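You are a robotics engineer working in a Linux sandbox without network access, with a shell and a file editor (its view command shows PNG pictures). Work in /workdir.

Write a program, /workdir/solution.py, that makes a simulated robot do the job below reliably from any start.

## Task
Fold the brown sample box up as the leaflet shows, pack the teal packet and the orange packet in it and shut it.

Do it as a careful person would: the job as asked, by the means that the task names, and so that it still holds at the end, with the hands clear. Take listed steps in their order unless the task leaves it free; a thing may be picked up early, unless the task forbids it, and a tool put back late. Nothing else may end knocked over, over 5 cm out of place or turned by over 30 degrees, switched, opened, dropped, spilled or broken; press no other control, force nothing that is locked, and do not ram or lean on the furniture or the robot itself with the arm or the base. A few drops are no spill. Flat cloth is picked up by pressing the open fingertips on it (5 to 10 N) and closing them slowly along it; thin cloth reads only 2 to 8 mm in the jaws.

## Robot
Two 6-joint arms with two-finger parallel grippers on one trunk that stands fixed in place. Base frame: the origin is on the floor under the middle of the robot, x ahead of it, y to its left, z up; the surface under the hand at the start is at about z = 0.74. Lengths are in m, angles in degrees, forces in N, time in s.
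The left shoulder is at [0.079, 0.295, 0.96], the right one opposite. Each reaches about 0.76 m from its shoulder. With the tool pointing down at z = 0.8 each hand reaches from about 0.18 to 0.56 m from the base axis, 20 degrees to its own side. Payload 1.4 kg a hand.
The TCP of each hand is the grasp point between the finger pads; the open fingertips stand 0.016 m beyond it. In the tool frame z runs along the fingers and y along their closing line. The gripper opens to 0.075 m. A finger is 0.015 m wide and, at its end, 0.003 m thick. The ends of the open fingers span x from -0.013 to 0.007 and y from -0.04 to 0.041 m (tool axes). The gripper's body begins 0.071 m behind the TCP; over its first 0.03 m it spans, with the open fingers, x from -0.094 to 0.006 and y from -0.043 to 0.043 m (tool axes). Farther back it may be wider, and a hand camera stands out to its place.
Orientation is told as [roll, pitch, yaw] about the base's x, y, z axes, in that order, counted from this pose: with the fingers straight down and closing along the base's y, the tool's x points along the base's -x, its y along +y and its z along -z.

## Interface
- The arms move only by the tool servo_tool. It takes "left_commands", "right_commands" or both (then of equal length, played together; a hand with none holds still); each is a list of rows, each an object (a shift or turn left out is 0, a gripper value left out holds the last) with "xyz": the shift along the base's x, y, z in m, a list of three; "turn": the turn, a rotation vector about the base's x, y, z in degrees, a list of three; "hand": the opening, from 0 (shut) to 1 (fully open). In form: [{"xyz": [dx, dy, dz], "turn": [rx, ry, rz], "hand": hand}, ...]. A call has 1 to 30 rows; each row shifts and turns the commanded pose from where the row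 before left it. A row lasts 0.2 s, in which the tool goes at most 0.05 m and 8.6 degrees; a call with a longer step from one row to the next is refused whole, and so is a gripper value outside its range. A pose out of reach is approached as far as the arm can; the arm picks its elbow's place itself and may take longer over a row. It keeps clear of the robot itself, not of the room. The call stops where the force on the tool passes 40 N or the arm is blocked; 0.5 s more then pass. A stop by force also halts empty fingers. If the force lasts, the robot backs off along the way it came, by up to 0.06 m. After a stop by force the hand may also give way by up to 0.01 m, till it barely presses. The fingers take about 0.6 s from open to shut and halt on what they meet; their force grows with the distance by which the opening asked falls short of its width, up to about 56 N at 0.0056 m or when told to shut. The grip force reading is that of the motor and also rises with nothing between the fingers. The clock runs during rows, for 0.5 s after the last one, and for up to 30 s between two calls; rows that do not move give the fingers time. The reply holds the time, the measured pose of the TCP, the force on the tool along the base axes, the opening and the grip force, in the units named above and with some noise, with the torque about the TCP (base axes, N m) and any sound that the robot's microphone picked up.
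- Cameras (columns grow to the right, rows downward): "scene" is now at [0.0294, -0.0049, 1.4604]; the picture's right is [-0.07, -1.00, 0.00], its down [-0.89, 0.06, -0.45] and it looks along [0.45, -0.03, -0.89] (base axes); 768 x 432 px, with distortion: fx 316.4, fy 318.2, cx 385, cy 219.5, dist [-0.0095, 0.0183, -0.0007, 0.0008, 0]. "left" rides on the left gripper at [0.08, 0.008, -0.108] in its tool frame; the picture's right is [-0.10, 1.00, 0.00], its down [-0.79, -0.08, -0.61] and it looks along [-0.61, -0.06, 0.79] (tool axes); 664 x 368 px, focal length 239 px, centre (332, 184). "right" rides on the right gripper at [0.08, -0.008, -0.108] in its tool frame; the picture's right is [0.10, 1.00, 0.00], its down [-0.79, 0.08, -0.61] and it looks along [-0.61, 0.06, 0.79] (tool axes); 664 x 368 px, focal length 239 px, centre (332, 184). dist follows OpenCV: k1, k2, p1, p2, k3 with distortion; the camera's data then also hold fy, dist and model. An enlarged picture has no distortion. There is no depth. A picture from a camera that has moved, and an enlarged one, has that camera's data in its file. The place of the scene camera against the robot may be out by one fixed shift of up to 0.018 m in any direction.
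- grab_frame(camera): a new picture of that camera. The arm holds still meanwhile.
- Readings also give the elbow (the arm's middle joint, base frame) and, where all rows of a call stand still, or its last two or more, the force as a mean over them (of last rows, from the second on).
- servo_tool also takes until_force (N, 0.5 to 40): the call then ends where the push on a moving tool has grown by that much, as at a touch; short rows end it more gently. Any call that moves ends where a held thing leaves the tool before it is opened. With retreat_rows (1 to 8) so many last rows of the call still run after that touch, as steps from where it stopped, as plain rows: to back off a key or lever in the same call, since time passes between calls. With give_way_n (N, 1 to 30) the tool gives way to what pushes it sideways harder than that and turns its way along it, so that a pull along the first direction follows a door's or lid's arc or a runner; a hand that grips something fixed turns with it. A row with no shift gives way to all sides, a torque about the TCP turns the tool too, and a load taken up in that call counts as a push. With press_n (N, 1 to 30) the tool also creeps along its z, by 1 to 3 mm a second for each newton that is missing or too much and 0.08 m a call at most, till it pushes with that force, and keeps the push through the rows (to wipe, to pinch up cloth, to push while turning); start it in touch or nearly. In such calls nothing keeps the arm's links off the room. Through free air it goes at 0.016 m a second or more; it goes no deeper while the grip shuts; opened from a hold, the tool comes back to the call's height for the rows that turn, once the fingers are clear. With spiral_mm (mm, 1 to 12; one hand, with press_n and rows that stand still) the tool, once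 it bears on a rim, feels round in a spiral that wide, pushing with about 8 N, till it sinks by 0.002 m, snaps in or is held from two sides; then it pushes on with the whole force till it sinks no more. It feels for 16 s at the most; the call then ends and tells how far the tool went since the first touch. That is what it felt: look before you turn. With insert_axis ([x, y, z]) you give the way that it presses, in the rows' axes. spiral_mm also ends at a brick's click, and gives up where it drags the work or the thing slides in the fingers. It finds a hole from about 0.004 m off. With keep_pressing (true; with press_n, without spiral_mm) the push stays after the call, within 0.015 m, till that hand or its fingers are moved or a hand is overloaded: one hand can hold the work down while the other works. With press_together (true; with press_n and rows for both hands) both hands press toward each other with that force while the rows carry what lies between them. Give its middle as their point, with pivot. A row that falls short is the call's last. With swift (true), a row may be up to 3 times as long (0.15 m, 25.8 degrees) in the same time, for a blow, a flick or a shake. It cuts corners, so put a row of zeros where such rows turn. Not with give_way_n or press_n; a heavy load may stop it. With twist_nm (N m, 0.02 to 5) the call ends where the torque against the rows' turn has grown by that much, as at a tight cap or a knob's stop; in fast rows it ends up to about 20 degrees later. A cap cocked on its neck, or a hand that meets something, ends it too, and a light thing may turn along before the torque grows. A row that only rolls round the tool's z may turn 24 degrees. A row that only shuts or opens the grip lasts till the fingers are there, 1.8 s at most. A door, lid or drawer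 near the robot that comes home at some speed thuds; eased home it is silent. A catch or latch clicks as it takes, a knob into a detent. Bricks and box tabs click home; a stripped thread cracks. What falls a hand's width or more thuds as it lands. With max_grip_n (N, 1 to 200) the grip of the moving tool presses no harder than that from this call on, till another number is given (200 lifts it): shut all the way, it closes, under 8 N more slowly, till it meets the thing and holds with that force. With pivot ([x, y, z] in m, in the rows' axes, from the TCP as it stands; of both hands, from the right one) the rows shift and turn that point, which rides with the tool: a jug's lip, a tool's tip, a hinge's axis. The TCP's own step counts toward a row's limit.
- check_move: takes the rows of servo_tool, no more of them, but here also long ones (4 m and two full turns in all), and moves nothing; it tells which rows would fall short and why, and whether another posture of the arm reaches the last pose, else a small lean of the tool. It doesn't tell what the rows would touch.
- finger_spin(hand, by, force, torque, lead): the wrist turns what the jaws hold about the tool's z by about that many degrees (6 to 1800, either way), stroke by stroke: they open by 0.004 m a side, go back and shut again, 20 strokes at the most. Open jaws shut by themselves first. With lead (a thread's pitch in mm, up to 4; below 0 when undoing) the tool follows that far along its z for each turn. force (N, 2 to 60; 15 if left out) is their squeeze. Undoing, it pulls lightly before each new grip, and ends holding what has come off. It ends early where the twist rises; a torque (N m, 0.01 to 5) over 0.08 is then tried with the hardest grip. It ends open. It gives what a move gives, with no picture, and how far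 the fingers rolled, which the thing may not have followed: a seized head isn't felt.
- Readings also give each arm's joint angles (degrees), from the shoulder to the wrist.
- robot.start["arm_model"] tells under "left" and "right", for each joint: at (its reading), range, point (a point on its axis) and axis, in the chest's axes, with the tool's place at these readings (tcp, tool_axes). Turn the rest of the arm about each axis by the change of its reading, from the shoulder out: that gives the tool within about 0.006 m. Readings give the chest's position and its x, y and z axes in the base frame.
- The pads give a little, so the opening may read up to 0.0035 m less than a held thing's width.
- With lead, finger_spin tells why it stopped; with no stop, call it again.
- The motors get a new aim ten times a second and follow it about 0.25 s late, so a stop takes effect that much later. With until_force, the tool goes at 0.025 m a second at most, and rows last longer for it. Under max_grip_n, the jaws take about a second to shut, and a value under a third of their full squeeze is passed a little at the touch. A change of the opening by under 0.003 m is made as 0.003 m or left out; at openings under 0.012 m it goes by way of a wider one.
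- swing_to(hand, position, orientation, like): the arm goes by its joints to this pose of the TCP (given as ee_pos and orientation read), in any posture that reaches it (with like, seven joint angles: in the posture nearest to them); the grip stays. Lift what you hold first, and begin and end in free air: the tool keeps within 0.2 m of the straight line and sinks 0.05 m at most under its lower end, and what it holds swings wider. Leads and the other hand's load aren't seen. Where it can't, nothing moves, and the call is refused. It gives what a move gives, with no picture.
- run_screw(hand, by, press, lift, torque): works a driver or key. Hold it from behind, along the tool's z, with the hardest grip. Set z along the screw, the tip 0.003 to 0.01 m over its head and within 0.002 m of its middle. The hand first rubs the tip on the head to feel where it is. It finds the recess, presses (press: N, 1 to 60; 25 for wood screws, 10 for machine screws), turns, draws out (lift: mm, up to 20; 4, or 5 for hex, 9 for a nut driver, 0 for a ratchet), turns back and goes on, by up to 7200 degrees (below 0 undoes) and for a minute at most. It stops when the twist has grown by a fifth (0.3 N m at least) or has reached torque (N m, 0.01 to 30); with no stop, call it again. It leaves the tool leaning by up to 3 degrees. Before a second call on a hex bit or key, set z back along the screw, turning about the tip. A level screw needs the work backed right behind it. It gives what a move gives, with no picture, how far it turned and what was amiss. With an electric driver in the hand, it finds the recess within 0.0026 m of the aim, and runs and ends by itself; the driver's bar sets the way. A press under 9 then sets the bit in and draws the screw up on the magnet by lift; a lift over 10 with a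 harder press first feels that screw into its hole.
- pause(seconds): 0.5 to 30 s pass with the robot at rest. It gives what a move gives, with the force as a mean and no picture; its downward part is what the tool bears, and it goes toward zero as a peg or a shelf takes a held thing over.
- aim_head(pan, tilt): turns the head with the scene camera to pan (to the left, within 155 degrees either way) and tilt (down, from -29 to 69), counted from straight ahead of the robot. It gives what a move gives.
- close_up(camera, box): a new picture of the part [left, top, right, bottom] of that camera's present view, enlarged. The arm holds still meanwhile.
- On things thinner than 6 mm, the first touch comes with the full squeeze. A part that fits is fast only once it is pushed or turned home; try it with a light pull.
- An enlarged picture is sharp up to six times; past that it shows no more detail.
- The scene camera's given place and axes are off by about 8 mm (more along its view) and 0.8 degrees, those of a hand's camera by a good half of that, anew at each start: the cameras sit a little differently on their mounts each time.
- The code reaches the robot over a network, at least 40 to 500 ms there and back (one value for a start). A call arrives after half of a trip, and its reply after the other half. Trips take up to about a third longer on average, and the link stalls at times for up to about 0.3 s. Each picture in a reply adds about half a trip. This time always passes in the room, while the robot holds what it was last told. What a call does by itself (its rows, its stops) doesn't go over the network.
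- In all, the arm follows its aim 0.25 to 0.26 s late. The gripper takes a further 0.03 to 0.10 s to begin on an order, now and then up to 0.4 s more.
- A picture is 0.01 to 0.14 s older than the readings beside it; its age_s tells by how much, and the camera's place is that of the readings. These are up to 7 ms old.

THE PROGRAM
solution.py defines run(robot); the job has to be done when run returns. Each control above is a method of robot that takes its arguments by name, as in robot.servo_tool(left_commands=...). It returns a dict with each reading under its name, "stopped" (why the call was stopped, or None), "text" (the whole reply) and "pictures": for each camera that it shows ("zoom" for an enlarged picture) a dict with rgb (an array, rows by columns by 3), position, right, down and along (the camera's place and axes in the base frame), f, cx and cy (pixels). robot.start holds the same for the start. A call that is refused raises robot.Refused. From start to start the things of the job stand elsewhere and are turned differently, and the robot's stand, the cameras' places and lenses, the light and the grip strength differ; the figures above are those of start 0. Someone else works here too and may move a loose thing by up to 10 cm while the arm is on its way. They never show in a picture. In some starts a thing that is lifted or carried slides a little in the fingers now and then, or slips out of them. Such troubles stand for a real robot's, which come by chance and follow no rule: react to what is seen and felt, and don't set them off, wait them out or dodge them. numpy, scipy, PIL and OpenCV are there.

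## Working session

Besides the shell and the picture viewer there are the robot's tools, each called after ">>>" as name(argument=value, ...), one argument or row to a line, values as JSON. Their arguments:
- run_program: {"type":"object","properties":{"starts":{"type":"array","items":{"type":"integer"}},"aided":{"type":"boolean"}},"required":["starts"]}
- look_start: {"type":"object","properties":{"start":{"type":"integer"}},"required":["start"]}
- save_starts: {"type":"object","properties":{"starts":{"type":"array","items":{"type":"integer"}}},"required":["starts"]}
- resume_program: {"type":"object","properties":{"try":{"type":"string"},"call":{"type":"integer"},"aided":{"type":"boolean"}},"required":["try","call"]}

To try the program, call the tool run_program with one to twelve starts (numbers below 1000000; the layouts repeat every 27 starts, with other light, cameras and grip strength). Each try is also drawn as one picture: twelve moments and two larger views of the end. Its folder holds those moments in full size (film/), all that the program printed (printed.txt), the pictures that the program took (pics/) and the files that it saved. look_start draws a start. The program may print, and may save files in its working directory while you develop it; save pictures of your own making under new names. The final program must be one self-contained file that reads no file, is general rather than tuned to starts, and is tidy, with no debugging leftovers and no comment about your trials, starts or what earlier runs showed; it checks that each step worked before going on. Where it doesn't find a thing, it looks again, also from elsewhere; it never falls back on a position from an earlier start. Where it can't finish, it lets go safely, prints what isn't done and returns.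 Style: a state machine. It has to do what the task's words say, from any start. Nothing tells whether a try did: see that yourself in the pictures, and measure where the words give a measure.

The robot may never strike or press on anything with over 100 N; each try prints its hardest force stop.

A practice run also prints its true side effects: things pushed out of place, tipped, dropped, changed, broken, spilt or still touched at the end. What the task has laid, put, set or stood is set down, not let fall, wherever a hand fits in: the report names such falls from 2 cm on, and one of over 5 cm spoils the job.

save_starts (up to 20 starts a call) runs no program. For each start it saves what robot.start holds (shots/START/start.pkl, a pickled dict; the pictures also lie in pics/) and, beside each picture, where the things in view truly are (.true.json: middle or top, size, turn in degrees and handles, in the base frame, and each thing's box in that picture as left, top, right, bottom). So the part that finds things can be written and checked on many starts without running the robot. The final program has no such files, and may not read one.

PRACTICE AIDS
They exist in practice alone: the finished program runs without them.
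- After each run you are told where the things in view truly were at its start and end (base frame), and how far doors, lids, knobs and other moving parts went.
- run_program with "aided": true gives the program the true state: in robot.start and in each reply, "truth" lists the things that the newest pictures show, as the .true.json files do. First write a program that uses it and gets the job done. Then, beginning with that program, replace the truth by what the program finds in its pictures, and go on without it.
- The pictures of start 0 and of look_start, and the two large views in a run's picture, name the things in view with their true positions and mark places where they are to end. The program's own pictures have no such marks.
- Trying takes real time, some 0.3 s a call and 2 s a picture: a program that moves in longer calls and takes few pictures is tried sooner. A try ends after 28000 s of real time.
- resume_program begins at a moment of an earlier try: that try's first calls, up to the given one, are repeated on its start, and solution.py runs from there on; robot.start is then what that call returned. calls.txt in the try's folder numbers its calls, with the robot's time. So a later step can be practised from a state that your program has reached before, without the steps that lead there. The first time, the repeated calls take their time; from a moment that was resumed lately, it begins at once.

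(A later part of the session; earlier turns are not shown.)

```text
truly, at the start (base frame, m): brown sample box middle [0.467, 0.011, 0.741], turned -119.0 degrees; teal packet middle [0.465, 0.335, 0.749], turned 57.0 degrees; brown sample box inside top [0.469, 0.01, 0.743], turned -119.0 degrees; orange packet middle [0.561, 0.182, 0.749], turned 117.0 degrees; brown sample box right front ear middle [0.345, -0.031, 0.741], turned to -0.0 degrees (shut 90.0, open 0.0); brown sample box right side middle [0.421, -0.073, 0.741], turned to -0.0 degrees (shut 90.0, open 0.0); brown sample box front wall middle [0.392, 0.052, 0.741], turned to -0.0 degrees (shut 90.0, open 0.0); brown sample box wall top middle [0.368, 0.066, 0.741], turned to -0.0 degrees (shut 90.0, open 0.0); brown sample box inner wall middle [0.345, 0.079, 0.741], turned to 0.0 degrees (shut 90.0, open 0.0); brown sample box right back ear middle [0.496, -0.114, 0.741], turned to 0.0 degrees (shut 90.0, open 0.0); brown sample box back wall middle [0.542, -0.03, 0.741], turned to -0.0 degrees (shut 90.0, open 0.0); brown sample box left front ear middle [0.437, 0.137, 0.741], turned to -0.0 degrees (shut 90.0, open 0.0); brown sample box right lid wing middle [0.575, -0.145, 0.741], turned to 0.0 degrees (shut 90.0, open 0.0); brown sample box left side middle [0.514, 0.095, 0.741], turned to -0.0 degrees (shut 90.0, open 0.0); brown sample box lid middle [0.613, -0.069, 0.741], turned to -0.0 degrees (shut 90.0, open 0.0); brown sample box left back ear middle [0.588, 0.053, 0.741], turned to 0.0 degrees (shut 90.0, open 0.0)
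truly, at the end (base frame, m): brown sample box middle [0.321, 0.126, 0.741], turned -163.0 degrees; brown sample box inside top [0.322, 0.125, 0.743], turned -163.0 degrees; brown sample box wall top middle [0.304, 0.182, 0.79], turned to 80.3 degrees (shut 90.0, open 0.0); brown sample box front wall middle [0.303, 0.185, 0.766], turned to 89.5 degrees (shut 90.0, open 0.0); brown sample box inner wall middle [0.305, 0.179, 0.767], turned to 98.7 degrees (shut 90.0, open 0.0); spool of white cord middle [0.55, 0.36, 0.763], turned -180.0 degrees; brown sample box lid flap middle [0.306, 0.174, 0.764], turned to 84.0 degrees (shut 90.0, open 0.0); blue shorts middle [0.594, 0.631, 0.773], its own corners (two of the hem, then the upper outer ends) [[0.548, 0.641, 0.741], [0.557, 0.512, 0.741], [0.661, 0.513, 0.746], [0.687, 0.661, 0.742]], the middle of its top edge [0.614, 0.555, 0.741], 18% lying open; brown sample box lid middle [0.323, 0.12, 0.786], turned to 95.6 degrees (shut 90.0, open 0.0); brown sample box left side middle [0.389, 0.148, 0.766], turned to 89.8 degrees (shut 90.0, open 0.0); brown sample box left lid wing middle [0.384, 0.141, 0.769], turned to 98.5 degrees (shut 90.0, open 0.0); brown sample box right side middle [0.253, 0.105, 0.766], turned to 90.0 degrees (shut 90.0, open 0.0); brown sample box right lid wing middle [0.261, 0.102, 0.769], turned to 98.9 degrees (shut 90.0, open 0.0)
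truly, parts that move: brown sample box right front ear turns from 90 (shut) to 0 (open) degrees: -0 at the start, -13 to 151.6 on the way, 89.6 at the end; brown sample box right side turns from 90 (shut) to 0 (open) degrees: -0 at the start, -0 to 142.6 on the way, 90 at the end; brown sample box front wall turns from 90 (shut) to 0 (open) degrees: -0 at the start, -0 to 91.8 on the way, 89.5 at the end; brown sample box wall top turns from 90 (shut) to 0 (open) degrees: -0 at the start, -0 to 98.8 on the way, 80.3 at the end; brown sample box inner wall turns from 90 (shut) to 0 (open) degrees: 0 at the start, 0 to 109 on the way, 98.7 at the end; brown sample box right back ear turns from 90 (shut) to 0 (open) degrees: 0 at the start, -13.2 to 151.9 on the way, 89.4 at the end; brown sample box back wall turns from 90 (shut) to 0 (open) degrees: -0 at the start, -2 to 90.5 on the way, 87.6 at the end; brown sample box left front ear turns from 90 (shut) to 0 (open) degrees: -0 at the start, -11.8 to 154.9 on the way, 89.6 at the end
TROUBLE [410] lock_front: the carton has moved ['press_tabs', 'confirm']
TRUE [89.5, 80.3, 98.7, 87.6, 95.6, 84.0] [[31.0, 9.0, 10.0], [-27.0, 8.0, 10.0]]
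END 1127 real=2604 survey calibrate first_sidex3 second_side square_sidex2 turn_earx4 raise_front lock_front recover lock_front raise_back raise_wingx2 square_wing lay_flat square_wing lay_flat square_wing lay_flat bend_flap bend_lid packx2 shutx2 press_home finish | (323,129) yaw -162.1 b=89 l=90 fl=90 w+=103 w-=105 gape 1.0

start 13: the program ran to its end; ended at 1900 s after 908 calls; force stops 1, the hardest at 47 N; side effects: sample box front is still touched; sample box roll is still touched; sample box inner is still touched; sample box back is still touched; picture: runs/082_start13/film.png
truly, at the start (base frame, m): brown sample box middle [0.469, -0.024, 0.741], turned -106.0 degrees; teal packet middle [0.388, 0.238, 0.749], turned 107.0 degrees; brown sample box inside top [0.471, -0.025, 0.743], turned -106.0 degrees; orange packet middle [0.502, 0.136, 0.749], turned 89.0 degrees; brown sample box right front ear middle [0.359, -0.093, 0.741], turned to -0.0 degrees (shut 90.0, open 0.0); brown sample box wall top middle [0.36, 0.006, 0.741], turned to -0.0 degrees (shut 90.0, open 0.0); brown sample box inner wall middle [0.334, 0.013, 0.741], turned to 0.0 degrees (shut 90.0, open 0.0); brown sample box front wall middle [0.386, -0.001, 0.741], turned to -0.0 degrees (shut 90.0, open 0.0); brown sample box right side middle [0.443, -0.117, 0.741], turned to -0.0 degrees (shut 90.0, open 0.0); brown sample box left front ear middle [0.411, 0.091, 0.741], turned to -0.0 degrees (shut 90.0, open 0.0); brown sample box right back ear middle [0.525, -0.139, 0.741], turned to 0.0 degrees (shut 90.0, open 0.0); brown sample box left side middle [0.495, 0.068, 0.741], turned to -0.0 degrees (shut 90.0, open 0.0); brown sample box back wall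 middle [0.552, -0.048, 0.741], turned to -0.0 degrees (shut 90.0, open 0.0); blue shorts middle [0.494, 0.58, 0.773], its own corners (two of the hem, then the upper outer ends) [[0.449, 0.591, 0.741], [0.457, 0.462, 0.741], [0.562, 0.462, 0.746], [0.587, 0.611, 0.742]], the middle of its top edge [0.514, 0.505, 0.741], 18% lying open; brown sample box left back ear middle [0.577, 0.045, 0.741], turned to 0.0 degrees (shut 90.0, open 0.0); spool of white cord middle [0.45, 0.31, 0.763], turned 180.0 degrees
truly, at the end (base frame, m): brown sample box middle [0.38, -0.095, 0.741], turned 150.0 degrees; brown sample box inside top [0.38, -0.096, 0.743], turned 150.0 degrees; orange packet middle [0.502, 0.137, 0.749], turned 89.0 degrees; brown sample box right front ear middle [0.372, -0.024, 0.766], turned to 92.2 degrees (shut 90.0, open 0.0); brown sample box front wall middle [0.415, -0.036, 0.765], turned to 73.9 degrees (shut 90.0, open 0.0); brown sample box inner wall middle [0.407, -0.05, 0.789], turned to 108.0 degrees (shut 90.0, open 0.0); brown sample box wall top middle [0.418, -0.03, 0.791], turned to 10.6 degrees (shut 90.0, open 0.0); brown sample box right back ear middle [0.312, -0.124, 0.766], turned to 87.1 degrees (shut 90.0, open 0.0); brown sample box back wall middle [0.338, -0.169, 0.741], turned to -0.0 degrees (shut 90.0, open 0.0); brown sample box left front ear middle [0.447, -0.065, 0.767], turned to 88.1 degrees (shut 90.0, open 0.0); brown sample box right side middle [0.318, -0.059, 0.766], turned to 88.8 degrees (shut 90.0, open 0.0); brown sample box lid middle [0.298, -0.239, 0.742], turned to 0.2 degrees (shut 90.0, open 0.0); brown sample box right lid wing middle [0.223, -0.199, 0.742], turned to 1.2 degrees (shut 90.0, open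 0.0); brown sample box left back ear middle [0.392, -0.167, 0.766], turned to 93.3 degrees (shut 90.0, open 0.0); brown sample box left side middle [0.443, -0.131, 0.766], turned to 87.8 degrees (shut 90.0, open 0.0); brown sample box left lid wing middle [0.37, -0.284, 0.742], turned to 1.1 degrees (shut 90.0, open 0.0)
truly, parts that move: brown sample box right front ear turns from 90 (shut) to 0 (open) degrees: -0 at the start, -10.5 to 150.9 on the way, 92.2 at the end; brown sample box wall top turns from 90 (shut) to 0 (open) degrees: -0 at the start, -0 to 85.4 on the way, 10.6 at the end; brown sample box inner wall turns from 90 (shut) to 0 (open) degrees: 0 at the start, 0 to 131.9 on the way, 108 at the end; brown sample box front wall turns from 90 (shut) to 0 (open) degrees: -0 at the start, -0 to 91.8 on the way, 73.9 at the end; brown sample box right side turns from 90 (shut) to 0 (open) degrees: -0 at the start, -0 to 141.5 on the way, 88.8 at the end; brown sample box left front ear turns from 90 (shut) to 0 (open) degrees: -0 at the start, -12.2 to 156.3 on the way, 88.1 at the end; brown sample box right back ear turns from 90 (shut) to 0 (open) degrees: 0 at the start, -10.8 to 152.9 on the way, 87.1 at the end; brown sample box left side turns from 90 (shut) to 0 (open) degrees: -0 at the start, -0 to 142.3 on the way, 87.8 at the end
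TROUBLE [439] lock_front: the inner wall did not fold down ['pinch_walls']
TROUBLE [490] lock_front: the inner wall did not fold down ['pinch_walls']
TROUBLE [590] lock_front: the inner wall did not fold down ['pinch_walls']
TROUBLE [687] lock_front: the inner wall did not fold down ['pinch_walls']
TROUBLE [787] lock_front: the inner wall did not fold down ['pinch_walls']
TROUBLE [848] lock_front: a move was cut short (stopped in row 14 (right hand): the force on the tool passed its limit at 47 N (the readings are from after the stop); the comma ['pin', 'follow', 'new', 'drive', 'play', 'after_stop']
TROUBLE [908] lock_front: the inner wall did not fold down ['pinch_walls']
TRUE [73.9, 10.6, 108.0, -0.0, 0.2, 0.3] [[164.0, -295.0, 7.0], [15.0, -264.0, 7.0]]
END 908 real=2331 survey calibrate first_sidex3 second_side square_sidex2 turn_earx4 raise_front lock_front recover lock_front recover raise_front lock_front recover raise_front lock_front recover raise_front lock_front recover raise_front lock_front recover lock_front | (383,-99) yaw 150.1 s+=82 fe+=89 be+=89 s-=87 fe-=91 be-=96 f=46 t=53 i=52 gape 180.0

start 15: the program ran to its end; ended at 1480 s after 624 calls; force stops 0; side effects: none; picture: runs/082_start15/film.png
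truly, at the start (base frame, m): brown sample box middle [0.48, -0.11, 0.741], turned -68.0 degrees; teal packet middle [0.402, 0.049, 0.749], turned 95.0 degrees; brown sample box inside top [0.481, -0.11, 0.743], turned -68.0 degrees; orange packet middle [0.305, 0.154, 0.749], turned -67.0 degrees; spool of white cord middle [0.45, 0.21, 0.763], turned 180.0 degrees; brown sample box inner wall middle [0.35, -0.164, 0.741], turned to 0.0 degrees (shut 90.0, open 0.0); brown sample box wall top middle [0.375, -0.154, 0.741], turned to -0.0 degrees (shut 90.0, open 0.0); brown sample box front wall middle [0.4, -0.143, 0.741], turned to -0.0 degrees (shut 90.0, open 0.0); brown sample box right front ear middle [0.435, -0.232, 0.741], turned to -0.0 degrees (shut 90.0, open 0.0); brown sample box left front ear middle [0.362, -0.055, 0.741], turned to -0.0 degrees (shut 90.0, open 0.0); brown sample box right side middle [0.516, -0.199, 0.741], turned to -0.0 degrees (shut 90.0, open 0.0); brown sample box left side middle [0.443, -0.022, 0.741], turned to -0.0 degrees (shut 90.0, open 0.0); brown sample box back wall middle [0.559, -0.078, 0.741], turned to -0.0 degrees (shut 90.0, open 0.0); brown sample box left back ear middle [0.522, 0.01, 0.741], turned to 0.0 degrees (shut 90.0, open 0.0); brown sample box right back ear middle [0.595, -0.166, 0.741], turned to 0.0 degrees (shut 90.0, open 0.0); brown sample box left lid wing middle [0.604, 0.032, 0.741], turned to 0.0 degrees (shut 90.0, open 0.0)
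truly, at the end (base frame, m): brown sample box middle [0.425, -0.188, 0.742], turned 166.0 degrees; teal packet middle [0.402, 0.049, 0.749], turned 95.0 degrees; brown sample box inside top [0.424, -0.189, 0.743], turned 166.0 degrees; orange packet middle [0.305, 0.154, 0.749], turned -67.0 degrees; brown sample box right back ear middle [0.326, -0.222, 0.774], turned to 91.6 degrees (shut 90.0, open 0.0); brown sample box right side middle [0.333, -0.165, 0.748], turned to 16.7 degrees (shut 90.0, open 0.0); brown sample box back wall middle [0.404, -0.271, 0.742], turned to -0.0 degrees (shut 90.0, open 0.0); brown sample box inner wall middle [0.435, -0.146, 0.818], turned to 0.9 degrees (shut 90.0, open 0.0); brown sample box right front ear middle [0.358, -0.093, 0.771], turned to 54.2 degrees (shut 90.0, open 0.0); brown sample box wall top middle [0.437, -0.137, 0.792], turned to 8.5 degrees (shut 90.0, open 0.0); brown sample box front wall middle [0.438, -0.132, 0.765], turned to 100.5 degrees (shut 90.0, open 0.0); brown sample box right lid wing middle [0.301, -0.331, 0.742], turned to 1.3 degrees (shut 90.0, open 0.0); brown sample box lid middle [0.384, -0.349, 0.741], turned to -0.2 degrees (shut 90.0, open 0.0); brown sample box left back ear middle [0.495, -0.263, 0.774], turned to 93.9 degrees (shut 90.0, open 0.0); brown sample box left side middle [0.516, -0.211, 0.748], turned to 16.7 degrees (shut 90.0, open 0.0); brown sample box left front ear middle [0.528, -0.136, 0.771], turned to 54.0 degrees (shut 90.0, open 0.0)
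truly, parts that move: brown sample box inner wall turns from 90 (shut) to 0 (open) degrees: 0 at the start, 0 to 9.1 on the way, 0.9 at the end; brown sample box wall top turns from 90 (shut) to 0 (open) degrees: -0 at the start, -0 to 22.3 on the way, 8.5 at the end; brown sample box front wall turns from 90 (shut) to 0 (open) degrees: -0 at the start, -0 to 141.1 on the way, 100.5 at the end; brown sample box right front ear turns from 90 (shut) to 0 (open) degrees: -0 at the start, -13.6 to 161.3 on the way, 54.2 at the end; brown sample box left front ear turns from 90 (shut) to 0 (open) degrees: -0 at the start, -11.6 to 160.4 on the way, 54 at the end; brown sample box right side turns from 90 (shut) to 0 (open) degrees: -0 at the start, -0 to 142.9 on the way, 16.7 at the end; brown sample box left side turns from 90 (shut) to 0 (open) degrees: -0 at the start, -0 to 142 on the way, 16.7 at the end; brown sample box back wall turns from 90 (shut) to 0 (open) degrees: -0 at the start, -0.8 to 5.1 on the way, -0 at the end
TROUBLE [141] second_side: there is no way to pinch the side- ['grasp', 'feasible']
TROUBLE [193] second_side: there is no way to pinch the side- ['grasp', 'feasible']
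TROUBLE [564] lock_front: the inner wall did not fold down ['pinch_walls']
TROUBLE [583] lock_front: the carton does not look as it should ['team_up', 'arrange', 'carry', 'carry', 'grasp', 'take', 'take', 'confirm', 'look']
TROUBLE [592] recover: the carton does not look as it should ['look']
TROUBLE [605] lock_front: the carton does not look as it should ['team_up', 'arrange', 'carry', 'carry', 'grasp', 'take', 'take', 'confirm', 'look']
TROUBLE [624] lock_front: the right fingers did not close on the side+ ['team_up', 'arrange', 'carry', 'carry', 'grasp', 'take', 'take']
TRUE [100.5, 8.5, 0.9, -0.0, -0.2, 0.3] [[68.0, -222.0, 8.0], [187.0, -302.0, 8.0]]
END 624 real=1766 survey calibrate first_sidex4 second_side recover second_side square_side second_side recover second_side square_sidex2 turn_earx4 raise_front lock_front recover lock_front recoverx2 lock_front recover lock_front | (417,-183) yaw 166.6 be+=90 be-=90 gape 180.0

start 20: the program ran to its end; ended at 1894 s after 926 calls; force stops 0; side effects: none; picture: runs/082_start20/film.png
truly, at the start (base frame, m): brown sample box middle [0.476, -0.149, 0.741], turned -100.0 degrees; teal packet middle [0.585, 0.105, 0.749], turned 104.0 degrees; brown sample box inside top [0.478, -0.15, 0.743], turned -100.0 degrees; orange packet middle [0.398, 0.093, 0.749], turned -174.0 degrees; brown sample box right front ear middle [0.374, -0.229, 0.741], turned to -0.0 degrees (shut 90.0, open 0.0); brown sample box inner wall middle [0.338, -0.126, 0.741], turned to -0.0 degrees (shut 90.0, open 0.0); brown sample box wall top middle [0.364, -0.131, 0.741], turned to -0.0 degrees (shut 90.0, open 0.0); brown sample box front wall middle [0.391, -0.135, 0.741], turned to -0.0 degrees (shut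 90.0, open 0.0); brown sample box right side middle [0.46, -0.244, 0.741], turned to -0.0 degrees (shut 90.0, open 0.0); brown sample box left front ear middle [0.405, -0.041, 0.741], turned to -0.0 degrees (shut 90.0, open 0.0); brown sample box right back ear middle [0.544, -0.258, 0.741], turned to 0.0 degrees (shut 90.0, open 0.0); brown sample box left side middle [0.492, -0.055, 0.741], turned to -0.0 degrees (shut 90.0, open 0.0); brown sample box back wall middle [0.56, -0.164, 0.741], turned to -0.0 degrees (shut 90.0, open 0.0); brown sample box left back ear middle [0.576, -0.069, 0.741], turned to 0.0 degrees (shut 90.0, open 0.0); brown sample box right lid wing middle [0.629, -0.261, 0.741], turned to 0.0 degrees (shut 90.0, open 0.0); brown sample box lid middle [0.64, -0.177, 0.741], turned to -0.0 degrees (shut 90.0, open 0.0)
truly, at the end (base frame, m): brown sample box middle [0.368, -0.061, 0.741], turned -156.0 degrees; blue shorts middle [0.594, 0.48, 0.773], its own corners (two of the hem, then the upper outer ends) [[0.548, 0.491, 0.741], [0.557, 0.362, 0.741], [0.662, 0.362, 0.746], [0.687, 0.51, 0.742]], the middle of its top edge [0.614, 0.405, 0.741], 18% lying open; brown sample box right back ear middle [0.352, -0.133, 0.765], turned to 89.5 degrees (shut 90.0, open 0.0)
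truly, parts that move: brown sample box right front ear turns from 90 (shut) to 0 (open) degrees: -0 at the start, -12.2 to 153.9 on the way, 89.6 at the end; brown sample box inner wall turns from 90 (shut) to 0 (open) degrees: -0 at the start, -0 to 108.7 on the way, 98 at the end; brown sample box wall top turns from 90 (shut) to 0 (open) degrees: -0 at the start, -0 to 91.7 on the way, 81 at the end; brown sample box front wall turns from 90 (shut) to 0 (open) degrees: -0 at the start, -0 to 91.3 on the way, 89.5 at the end; brown sample box right side turns from 90 (shut) to 0 (open) degrees: -0 at the start, -0 to 142.3 on the way, 90.9 at the end; brown sample box left front ear turns from 90 (shut) to 0 (open) degrees: -0 at the start, -16 to 153.8 on the way, 89.6 at the end; brown sample box right back ear turns from 90 (shut) to 0 (open) degrees: 0 at the start, -12.4 to 150.8 on the way, 89.5 at the end; brown sample box left side turns from 90 (shut) to 0 (open) degrees: -0 at the start, -0 to 143.6 on the way, 90 at the end
TRUE [89.5, 81.0, 98.0, 87.4, 92.2, 87.4] [[27.0, 10.0, 10.0], [-30.0, 6.0, 10.0]]
END 926 real=2267 survey calibrate first_sidex2 second_side square_sidex2 turn_earx4 raise_front lock_front raise_back raise_wingx2 square_wing lay_flat bend_flap bend_lid packx2 shut press_home finish | (366,-63) yaw -156.1 b=91 l=88 fl=90 w+=103 w-=103 gape 1.9

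start 23: the program ran to its end; ended at 2027 s after 1030 calls; force stops 0; side effects: none; picture: runs/082_start23/film.png
truly, at the start (base frame, m): brown sample box middle [0.487, -0.067, 0.741], turned 58.0 degrees; teal packet middle [0.31, 0.184, 0.749], turned 74.0 degrees; brown sample box inside top [0.485, -0.066, 0.743], turned 58.0 degrees; orange packet middle [0.458, 0.167, 0.749], turned -11.0 degrees; blue shorts middle [0.444, 0.531, 0.773], its own corners (two of the hem, then the upper outer ends) [[0.398, 0.541, 0.741], [0.407, 0.412, 0.741], [0.512, 0.412, 0.746], [0.537, 0.561, 0.742]], the middle of its top edge [0.464, 0.455, 0.741], 18% lying open; spool of white cord middle [0.4, 0.26, 0.763], turned 180.0 degrees; brown sample box left side middle [0.437, -0.148, 0.741], turned to -0.0 degrees (shut 90.0, open 0.0); brown sample box left front ear middle [0.511, -0.194, 0.741], turned to -0.0 degrees (shut 90.0, open 0.0); brown sample box left back ear middle [0.364, -0.104, 0.741], turned to 0.0 degrees (shut 90.0, open 0.0)
truly, at the end (base frame, m): brown sample box middle [0.426, -0.009, 0.741], turned 179.0 degrees; blue shorts middle [0.444, 0.531, 0.773], its own corners (two of the hem, then the upper outer ends) [[0.398, 0.541, 0.741], [0.407, 0.412, 0.741], [0.512, 0.412, 0.746], [0.537, 0.561, 0.742]], the middle of its top edge [0.464, 0.455, 0.741], 18% lying open; spool of white cord middle [0.4, 0.26, 0.763], turned 180.0 degrees
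truly, parts that move: brown sample box left side turns from 90 (shut) to 0 (open) degrees: -0 at the start, -0 to 143.2 on the way, 90.5 at the end; brown sample box left front ear turns from 90 (shut) to 0 (open) degrees: -0 at the start, -14.2 to 156.7 on the way, 89.6 at the end; brown sample box left back ear turns from 90 (shut) to 0 (open) degrees: 0 at the start, -14.5 to 157.3 on the way, 89.4 at the end; brown sample box right back ear turns from 90 (shut) to 0 (open) degrees: 0 at the start, -14.9 to 152.4 on the way, 89.5 at the end; brown sample box right side turns from 90 (shut) to 0 (open) degrees: -0 at the start, -0 to 143.4 on the way, 90.8 at the end; brown sample box right lid wing turns from 90 (shut) to 0 (open) degrees: 0 at the start, 0 to 172 on the way, 100.2 at the end; brown sample box right front ear turns from 90 (shut) to 0 (open) degrees: -0 at the start, -14.6 to 149.8 on the way, 89.6 at the end; brown sample box back wall turns from 90 (shut) to 0 (open) degrees: -0 at the start, -0.8 to 90.6 on the way, 87.5 at the end
TRUE [89.5, 80.9, 98.1, 87.5, 93.7, 86.0] [[32.0, 13.0, 10.0], [-26.0, 18.0, 10.0]]
END 1030 real=2517 survey calibrate first_sidex3 turn_round square_side turn_round first_side square_side turn_earx4 raise_front lock_front raise_back raise_wingx2 square_wing lay_flat square_wing lay_flat bend_flap bend_lid packx2 shut press_home finish | (427,1) yaw -179.4 b=89 l=91 fl=90 w+=104 w-=104 gape 0.7

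start 31: the program crashed; ended at 10 s after 11 calls; force stops 0; side effects: none; picture: runs/082_start31/film.png
truly, at the start (base frame, m): brown sample box middle [0.395, -0.08, 0.741], turned 65.0 degrees; teal packet middle [0.339, 0.148, 0.749], turned -72.0 degrees; brown sample box inside top [0.393, -0.079, 0.743], turned 65.0 degrees; orange packet middle [0.447, 0.124, 0.749], turned -124.0 degrees; brown sample box left side middle [0.354, -0.167, 0.741], turned to -0.0 degrees (shut 90.0, open 0.0); brown sample box left front ear middle [0.433, -0.204, 0.741], turned to -0.0 degrees (shut 90.0, open 0.0); brown sample box left back ear middle [0.277, -0.13, 0.741], turned to 0.0 degrees (shut 90.0, open 0.0); brown sample box front wall middle [0.472, -0.116, 0.741], turned to -0.0 degrees (shut 90.0, open 0.0); brown sample box back wall middle [0.317, -0.044, 0.741], turned to -0.0 degrees (shut 90.0, open 0.0); brown sample box wall top middle [0.497, -0.128, 0.741], turned to -0.0 degrees (shut 90.0, open 0.0); brown sample box inner wall middle [0.522, -0.139, 0.741], turned to -0.0 degrees (shut 90.0, open 0.0); brown sample box left lid wing middle [0.206, -0.085, 0.741], turned to 0.0 degrees (shut 90.0, open 0.0); brown sample box right side middle [0.435, 0.007, 0.741], turned to -0.0 degrees (shut 90.0, open 0.0); brown sample box lid middle [0.244, -0.01, 0.741], turned to -0.0 degrees (shut 90.0, open 0.0); brown sample box right lid wing middle [0.277, 0.068, 0.741], turned to 0.0 degrees (shut 90.0, open 0.0); brown sample box right front ear middle [0.514, -0.03, 0.741], turned to -0.0 degrees (shut 90.0, open 0.0)
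truly, at the end (base frame, m): brown sample box middle [0.395, -0.08, 0.741], turned 65.0 degrees; teal packet middle [0.339, 0.148, 0.749], turned -72.0 degrees; brown sample box inside top [0.393, -0.079, 0.743], turned 65.0 degrees; orange packet middle [0.447, 0.124, 0.749], turned -124.0 degrees; blue shorts middle [0.494, 0.53, 0.773], its own corners (two of the hem, then the upper outer ends) [[0.448, 0.541, 0.741], [0.457, 0.412, 0.741], [0.562, 0.412, 0.746], [0.587, 0.561, 0.742]], the middle of its top edge [0.514, 0.455, 0.741], 18% lying open; spool of white cord middle [0.45, 0.26, 0.763], turned 180.0 degrees; brown sample box left front ear middle [0.433, -0.204, 0.741], turned to -0.0 degrees (shut 90.0, open 0.0); brown sample box left side middle [0.354, -0.167, 0.741], turned to -0.0 degrees (shut 90.0, open 0.0); brown sample box left back ear middle [0.277, -0.13, 0.741], turned to 0.0 degrees (shut 90.0, open 0.0)
truly, parts that move: brown sample box left side turns from 90 (shut) to 0 (open) degrees: -0 at the start, -0 to -0 on the way, -0 at the end; brown sample box left front ear turns from 90 (shut) to 0 (open) degrees: -0 at the start, -0 to -0 on the way, -0 at the end; brown sample box left back ear turns from 90 (shut) to 0 (open) degrees: 0 at the start, 0 to 0 on the way, 0 at the end; brown sample box front wall turns from 90 (shut) to 0 (open) degrees: -0 at the start, -0 to -0 on the way, -0 at the end; brown sample box back wall turns from 90 (shut) to 0 (open) degrees: -0 at the start, -0 to -0 on the way, -0 at the end; brown sample box wall top turns from 90 (shut) to 0 (open) degrees: -0 at the start, -0 to -0 on the way, -0 at the end; brown sample box inner wall turns from 90 (shut) to 0 (open) degrees: -0 at the start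, -0 to -0 on the way, -0 at the end; brown sample box left lid wing turns from 90 (shut) to 0 (open) degrees: 0 at the start, 0 to 0 on the way, 0 at the end
TROUBLE [11] survey: the blank is not to be seen []
CRASH AttributeError("'NoneType' object has no attribute 'angles'") ['save:2593', 'T:2546', 'true_carton:2533']
Traceback (most recent call last):
  File "solution.py", line 2625, in run
    if t: print('TRUE',[t[TN[n]]['now'] for n in('front','top','inner','back','lid','flap')],[(job.carton.pose.inverse()(t[c+' packet']['centre'])/MM).round().tolist() for c in COLOURS],loud=True)
                        ~^^^^^^^
KeyError: 'lid flap'

start 49: the program ran to its end; ended at 1020 s after 493 calls; force stops 0; side effects: none; picture: runs/082_start49/film.png
truly, at the start (base frame, m): brown sample box middle [0.385, -0.028, 0.741], turned -97.0 degrees; teal packet middle [0.303, 0.211, 0.749], turned 120.0 degrees; brown sample box inside top [0.387, -0.028, 0.743], turned -97.0 degrees; orange packet middle [0.445, 0.185, 0.749], turned 98.0 degrees; brown sample box right front ear middle [0.286, -0.111, 0.741], turned to -0.0 degrees (shut 90.0, open 0.0); brown sample box front wall middle [0.3, -0.017, 0.741], turned to -0.0 degrees (shut 90.0, open 0.0); brown sample box right side middle [0.372, -0.123, 0.741], turned to -0.0 degrees (shut 90.0, open 0.0); brown sample box wall top middle [0.273, -0.013, 0.741], turned to -0.0 degrees (shut 90.0, open 0.0); brown sample box inner wall middle [0.246, -0.01, 0.741], turned to 0.0 degrees (shut 90.0, open 0.0); brown sample box right back ear middle [0.457, -0.134, 0.741], turned to 0.0 degrees (shut 90.0, open 0.0); brown sample box back wall middle [0.47, -0.039, 0.741], turned to -0.0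 degrees (shut 90.0, open 0.0); brown sample box left front ear middle [0.311, 0.078, 0.741], turned to -0.0 degrees (shut 90.0, open 0.0); brown sample box left side middle [0.397, 0.067, 0.741], turned to -0.0 degrees (shut 90.0, open 0.0); brown sample box left back ear middle [0.482, 0.056, 0.741], turned to 0.0 degrees (shut 90.0, open 0.0); brown sample box right lid wing middle [0.541, -0.134, 0.741], turned to 0.0 degrees (shut 90.0, open 0.0); brown sample box lid middle [0.55, -0.05, 0.741], turned to -0.0 degrees (shut 90.0, open 0.0)
truly, at the end (base frame, m): brown sample box middle [0.628, -0.246, 0.059], turned 92.0 degrees; teal packet middle [0.303, 0.211, 0.749], turned 120.0 degrees; brown sample box inside top [0.63, -0.246, 0.057], turned 92.0 degrees; orange packet middle [0.445, 0.185, 0.749], turned 98.0 degrees; blue shorts middle [0.494, 0.581, 0.773], its own corners (two of the hem, then the upper outer ends) [[0.448, 0.591, 0.741], [0.457, 0.462, 0.741], [0.561, 0.463, 0.746], [0.587, 0.611, 0.742]], the middle of its top edge [0.514, 0.505, 0.741], 18% lying open; spool of white cord middle [0.45, 0.31, 0.763], turned -180.0 degrees
truly, parts that move: brown sample box right front ear turns from 90 (shut) to 0 (open) degrees: -0 at the start, -12.1 to 151.9 on the way, 113.7 at the end; brown sample box front wall turns from 90 (shut) to 0 (open) degrees: -0 at the start, -0 to 96.7 on the way, 94.8 at the end; brown sample box right side turns from 90 (shut) to 0 (open) degrees: -0 at the start, -0 to 142.2 on the way, 76.8 at the end; brown sample box wall top turns from 90 (shut) to 0 (open) degrees: -0 at the start, -0.9 to 15.5 on the way, 12.6 at the end; brown sample box inner wall turns from 90 (shut) to 0 (open) degrees: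 0 at the start, -1 to 9.9 on the way, 9.4 at the end; brown sample box right back ear turns from 90 (shut) to 0 (open) degrees: 0 at the start, -12.4 to 152.3 on the way, 90.8 at the end; brown sample box back wall turns from 90 (shut) to 0 (open) degrees: -0 at the start, -1.2 to 8.7 on the way, 0 at the end; brown sample box left front ear turns from 90 (shut) to 0 (open) degrees: -0 at the start, -11 to 156.4 on the way, 106.4 at the end
TROUBLE [434] lock_front: the inner wall did not fold down ['pinch_walls']
TROUBLE [448] recover: the carton does not look as it should ['look']
TROUBLE [457] recover: the carton does not look as it should ['look']
TROUBLE [466] recover: the carton does not look as it should ['look']
TROUBLE [475] recover: the carton does not look as it should ['look']
TROUBLE [484] recover: the carton does not look as it should ['look']
TROUBLE [493] recover: the carton does not look as it should ['look']
TRUE [94.8, 12.6, 9.4, 0.0, -0.0, 0.4] [[-203.0, 172.0, 8.0], [-343.0, 206.0, 8.0]]
END 493 real=1250 survey calibrate first_sidex3 second_side square_sidex2 turn_earx4 raise_front lock_front recoverx6 | (91,371) yaw -176.8 s+=86 fe+=92 be+=85 s-=84 fe-=95 be-=94 f=94 t=79 i=79 gape 180.0

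start 81: the program ran to its end; ended at 1718 s after 973 calls; force stops 0; side effects: none; picture: runs/082_start81/film.png
truly, at the start (base frame, m): brown sample box middle [0.386, -0.034, 0.741], turned -114.0 degrees; teal packet middle [0.317, 0.179, 0.749], turned -1.0 degrees; brown sample box inside top [0.388, -0.035, 0.743], turned -114.0 degrees; orange packet middle [0.532, 0.175, 0.749], turned -48.0 degrees; brown sample box right front ear middle [0.268, -0.086, 0.741], turned to -0.0 degrees (shut 90.0, open 0.0); brown sample box front wall middle [0.308, 0.0, 0.741], turned to -0.0 degrees (shut 90.0, open 0.0); brown sample box wall top middle [0.283, 0.011, 0.741], turned to -0.0 degrees (shut 90.0, open 0.0); brown sample box inner wall middle [0.258, 0.022, 0.741], turned to 0.0 degrees (shut 90.0, open 0.0); brown sample box right side middle [0.348, -0.122, 0.741], turned to -0.0 degrees (shut 90.0, open 0.0); brown sample box left front ear middle [0.345, 0.088, 0.741], turned to -0.0 degrees (shut 90.0, open 0.0); spool of white cord middle [0.45, 0.31, 0.763], turned 180.0 degrees; brown sample box left side middle [0.425, 0.053, 0.741], turned to -0.0 degrees (shut 90.0, open 0.0); brown sample box right back ear middle [0.426, -0.156, 0.741], turned to 0.0 degrees (shut 90.0, open 0.0); brown sample box back wall middle [0.465, -0.069, 0.741], turned to -0.0 degrees (shut 90.0, open 0.0); brown sample box left back ear middle [0.503, 0.019, 0.741], turned to 0.0 degrees (shut 90.0, open 0.0); brown sample box right lid wing middle [0.507, -0.18, 0.741], turned to 0.0 degrees (shut 90.0, open 0.0)
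truly, at the end (base frame, m): brown sample box middle [0.373, -0.086, 0.741], turned -22.0 degrees; blue shorts middle [0.494, 0.58, 0.773], its own corners (two of the hem, then the upper outer ends) [[0.449, 0.591, 0.741], [0.457, 0.462, 0.741], [0.562, 0.462, 0.746], [0.587, 0.611, 0.742]], the middle of its top edge [0.514, 0.505, 0.741], 18% lying open; spool of white cord middle [0.45, 0.31, 0.763], turned 180.0 degrees; brown sample box wall top middle [0.351, -0.14, 0.79], turned to 81.9 degrees (shut 90.0, open 0.0); brown sample box front wall middle [0.35, -0.143, 0.766], turned to 89.5 degrees (shut 90.0, open 0.0); brown sample box inner wall middle [0.352, -0.137, 0.767], turned to 97.1 degrees (shut 90.0, open 0.0); brown sample box lid flap middle [0.354, -0.132, 0.771], turned to 87.4 degrees (shut 90.0, open 0.0); brown sample box left front ear middle [0.312, -0.124, 0.766], turned to 89.6 degrees (shut 90.0, open 0.0)
truly, parts that move: brown sample box right front ear turns from 90 (shut) to 0 (open) degrees: -0 at the start, -11 to 151 on the way, 89.6 at the end; brown sample box front wall turns from 90 (shut) to 0 (open) degrees: -0 at the start, -0 to 91.5 on the way, 89.5 at the end; brown sample box wall top turns from 90 (shut) to 0 (open) degrees: -0 at the start, -0 to 99.1 on the way, 81.9 at the end; brown sample box inner wall turns from 90 (shut) to 0 (open) degrees: 0 at the start, 0 to 108.8 on the way, 97.1 at the end; brown sample box right side turns from 90 (shut) to 0 (open) degrees: -0 at the start, -0 to 141.7 on the way, 89.4 at the end; brown sample box left front ear turns from 90 (shut) to 0 (open) degrees: -0 at the start, -13.7 to 157.3 on the way, 89.6 at the end; brown sample box left side turns from 90 (shut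) to 0 (open) degrees: -0 at the start, -0 to 143 on the way, 89.1 at the end; brown sample box right back ear turns from 90 (shut) to 0 (open) degrees: 0 at the start, -11.2 to 151.6 on the way, 89.4 at the end
TROUBLE [453] lock_front: a move led out of reach ['press_tabs', 'new', 'bear_down', 'new', 'drive', 'play', 'after_shortfall']
TRUE [89.5, 81.9, 97.1, 87.4, 92.2, 87.4] [[36.0, 6.0, 10.0], [-25.0, 15.0, 10.0]]
END 973 real=2227 survey calibrate first_sidex2 second_side square_sidex2 turn_earx4 raise_front lock_front recover lock_front raise_back raise_wingx2 square_wing lay_flat bend_flap bend_lid packx2 shut press_home finish | (363,-91) yaw -23.1 b=89 l=89 fl=90 w+=102 w-=103 gape 2.1

start 93: the program ran to its end; ended at 1987 s after 915 calls; force stops 0; side effects: none; picture: runs/082_start93/film.png
truly, at the start (base frame, m): brown sample box middle [0.467, 0.011, 0.741], turned -119.0 degrees; teal packet middle [0.465, 0.335, 0.749], turned 57.0 degrees; brown sample box inside top [0.469, 0.01, 0.743], turned -119.0 degrees; orange packet middle [0.561, 0.182, 0.749], turned 117.0 degrees; spool of white cord middle [0.55, 0.36, 0.763], turned 180.0 degrees; brown sample box right back ear middle [0.496, -0.114, 0.741], turned to 0.0 degrees (shut 90.0, open 0.0); brown sample box right side middle [0.421, -0.073, 0.741], turned to -0.0 degrees (shut 90.0, open 0.0)
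truly, at the end (base frame, m): brown sample box middle [0.356, -0.068, 0.741], turned -24.0 degrees; spool of white cord middle [0.55, 0.36, 0.763], turned 180.0 degrees; blue shorts middle [0.594, 0.63, 0.773], its own corners (two of the hem, then the upper outer ends) [[0.549, 0.641, 0.741], [0.557, 0.512, 0.741], [0.662, 0.512, 0.746], [0.687, 0.66, 0.742]], the middle of its top edge [0.614, 0.555, 0.741], 18% lying open; brown sample box wall top middle [0.333, -0.122, 0.79], turned to 83.5 degrees (shut 90.0, open 0.0); brown sample box front wall middle [0.332, -0.125, 0.766], turned to 89.4 degrees (shut 90.0, open 0.0); brown sample box inner wall middle [0.335, -0.119, 0.767], turned to 95.6 degrees (shut 90.0, open 0.0); brown sample box lid flap middle [0.336, -0.114, 0.77], turned to 87.3 degrees (shut 90.0, open 0.0)
truly, parts that move: brown sample box right back ear turns from 90 (shut) to 0 (open) degrees: 0 at the start, -16.1 to 151.6 on the way, 89.6 at the end; brown sample box right side turns from 90 (shut) to 0 (open) degrees: -0 at the start, -0 to 143.6 on the way, 90.6 at the end; brown sample box left side turns from 90 (shut) to 0 (open) degrees: -0 at the start, -0 to 142.5 on the way, 89.2 at the end; brown sample box front wall turns from 90 (shut) to 0 (open) degrees: -0 at the start, -0 to 92 on the way, 89.4 at the end; brown sample box left front ear turns from 90 (shut) to 0 (open) degrees: -0 at the start, -12.6 to 155.7 on the way, 89.6 at the end; brown sample box back wall turns from 90 (shut) to 0 (open) degrees: -0 at the start, -0.8 to 90.5 on the way, 87.4 at the end; brown sample box left back ear turns from 90 (shut) to 0 (open) degrees: 0 at the start, -12.9 to 156.7 on the way, 89.5 at the end; brown sample box wall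 top turns from 90 (shut) to 0 (open) degrees: -0 at the start, -0 to 98.5 on the way, 83.5 at the end
TRUE [89.4, 83.5, 95.6, 87.4, 92.4, 87.3] [[28.0, -5.0, 11.0], [-30.0, 1.0, 11.0]]
END 915 real=2406 survey calibrate first_sidex3 second_side square_sidex2 turn_earx4 raise_front lock_front raise_back raise_wingx2 square_wing lay_flat bend_flap bend_lid packx2 shut press_home finish | (361,-63) yaw -22.9 b=89 l=90 fl=90 w+=104 w-=105 gape 1.2
```

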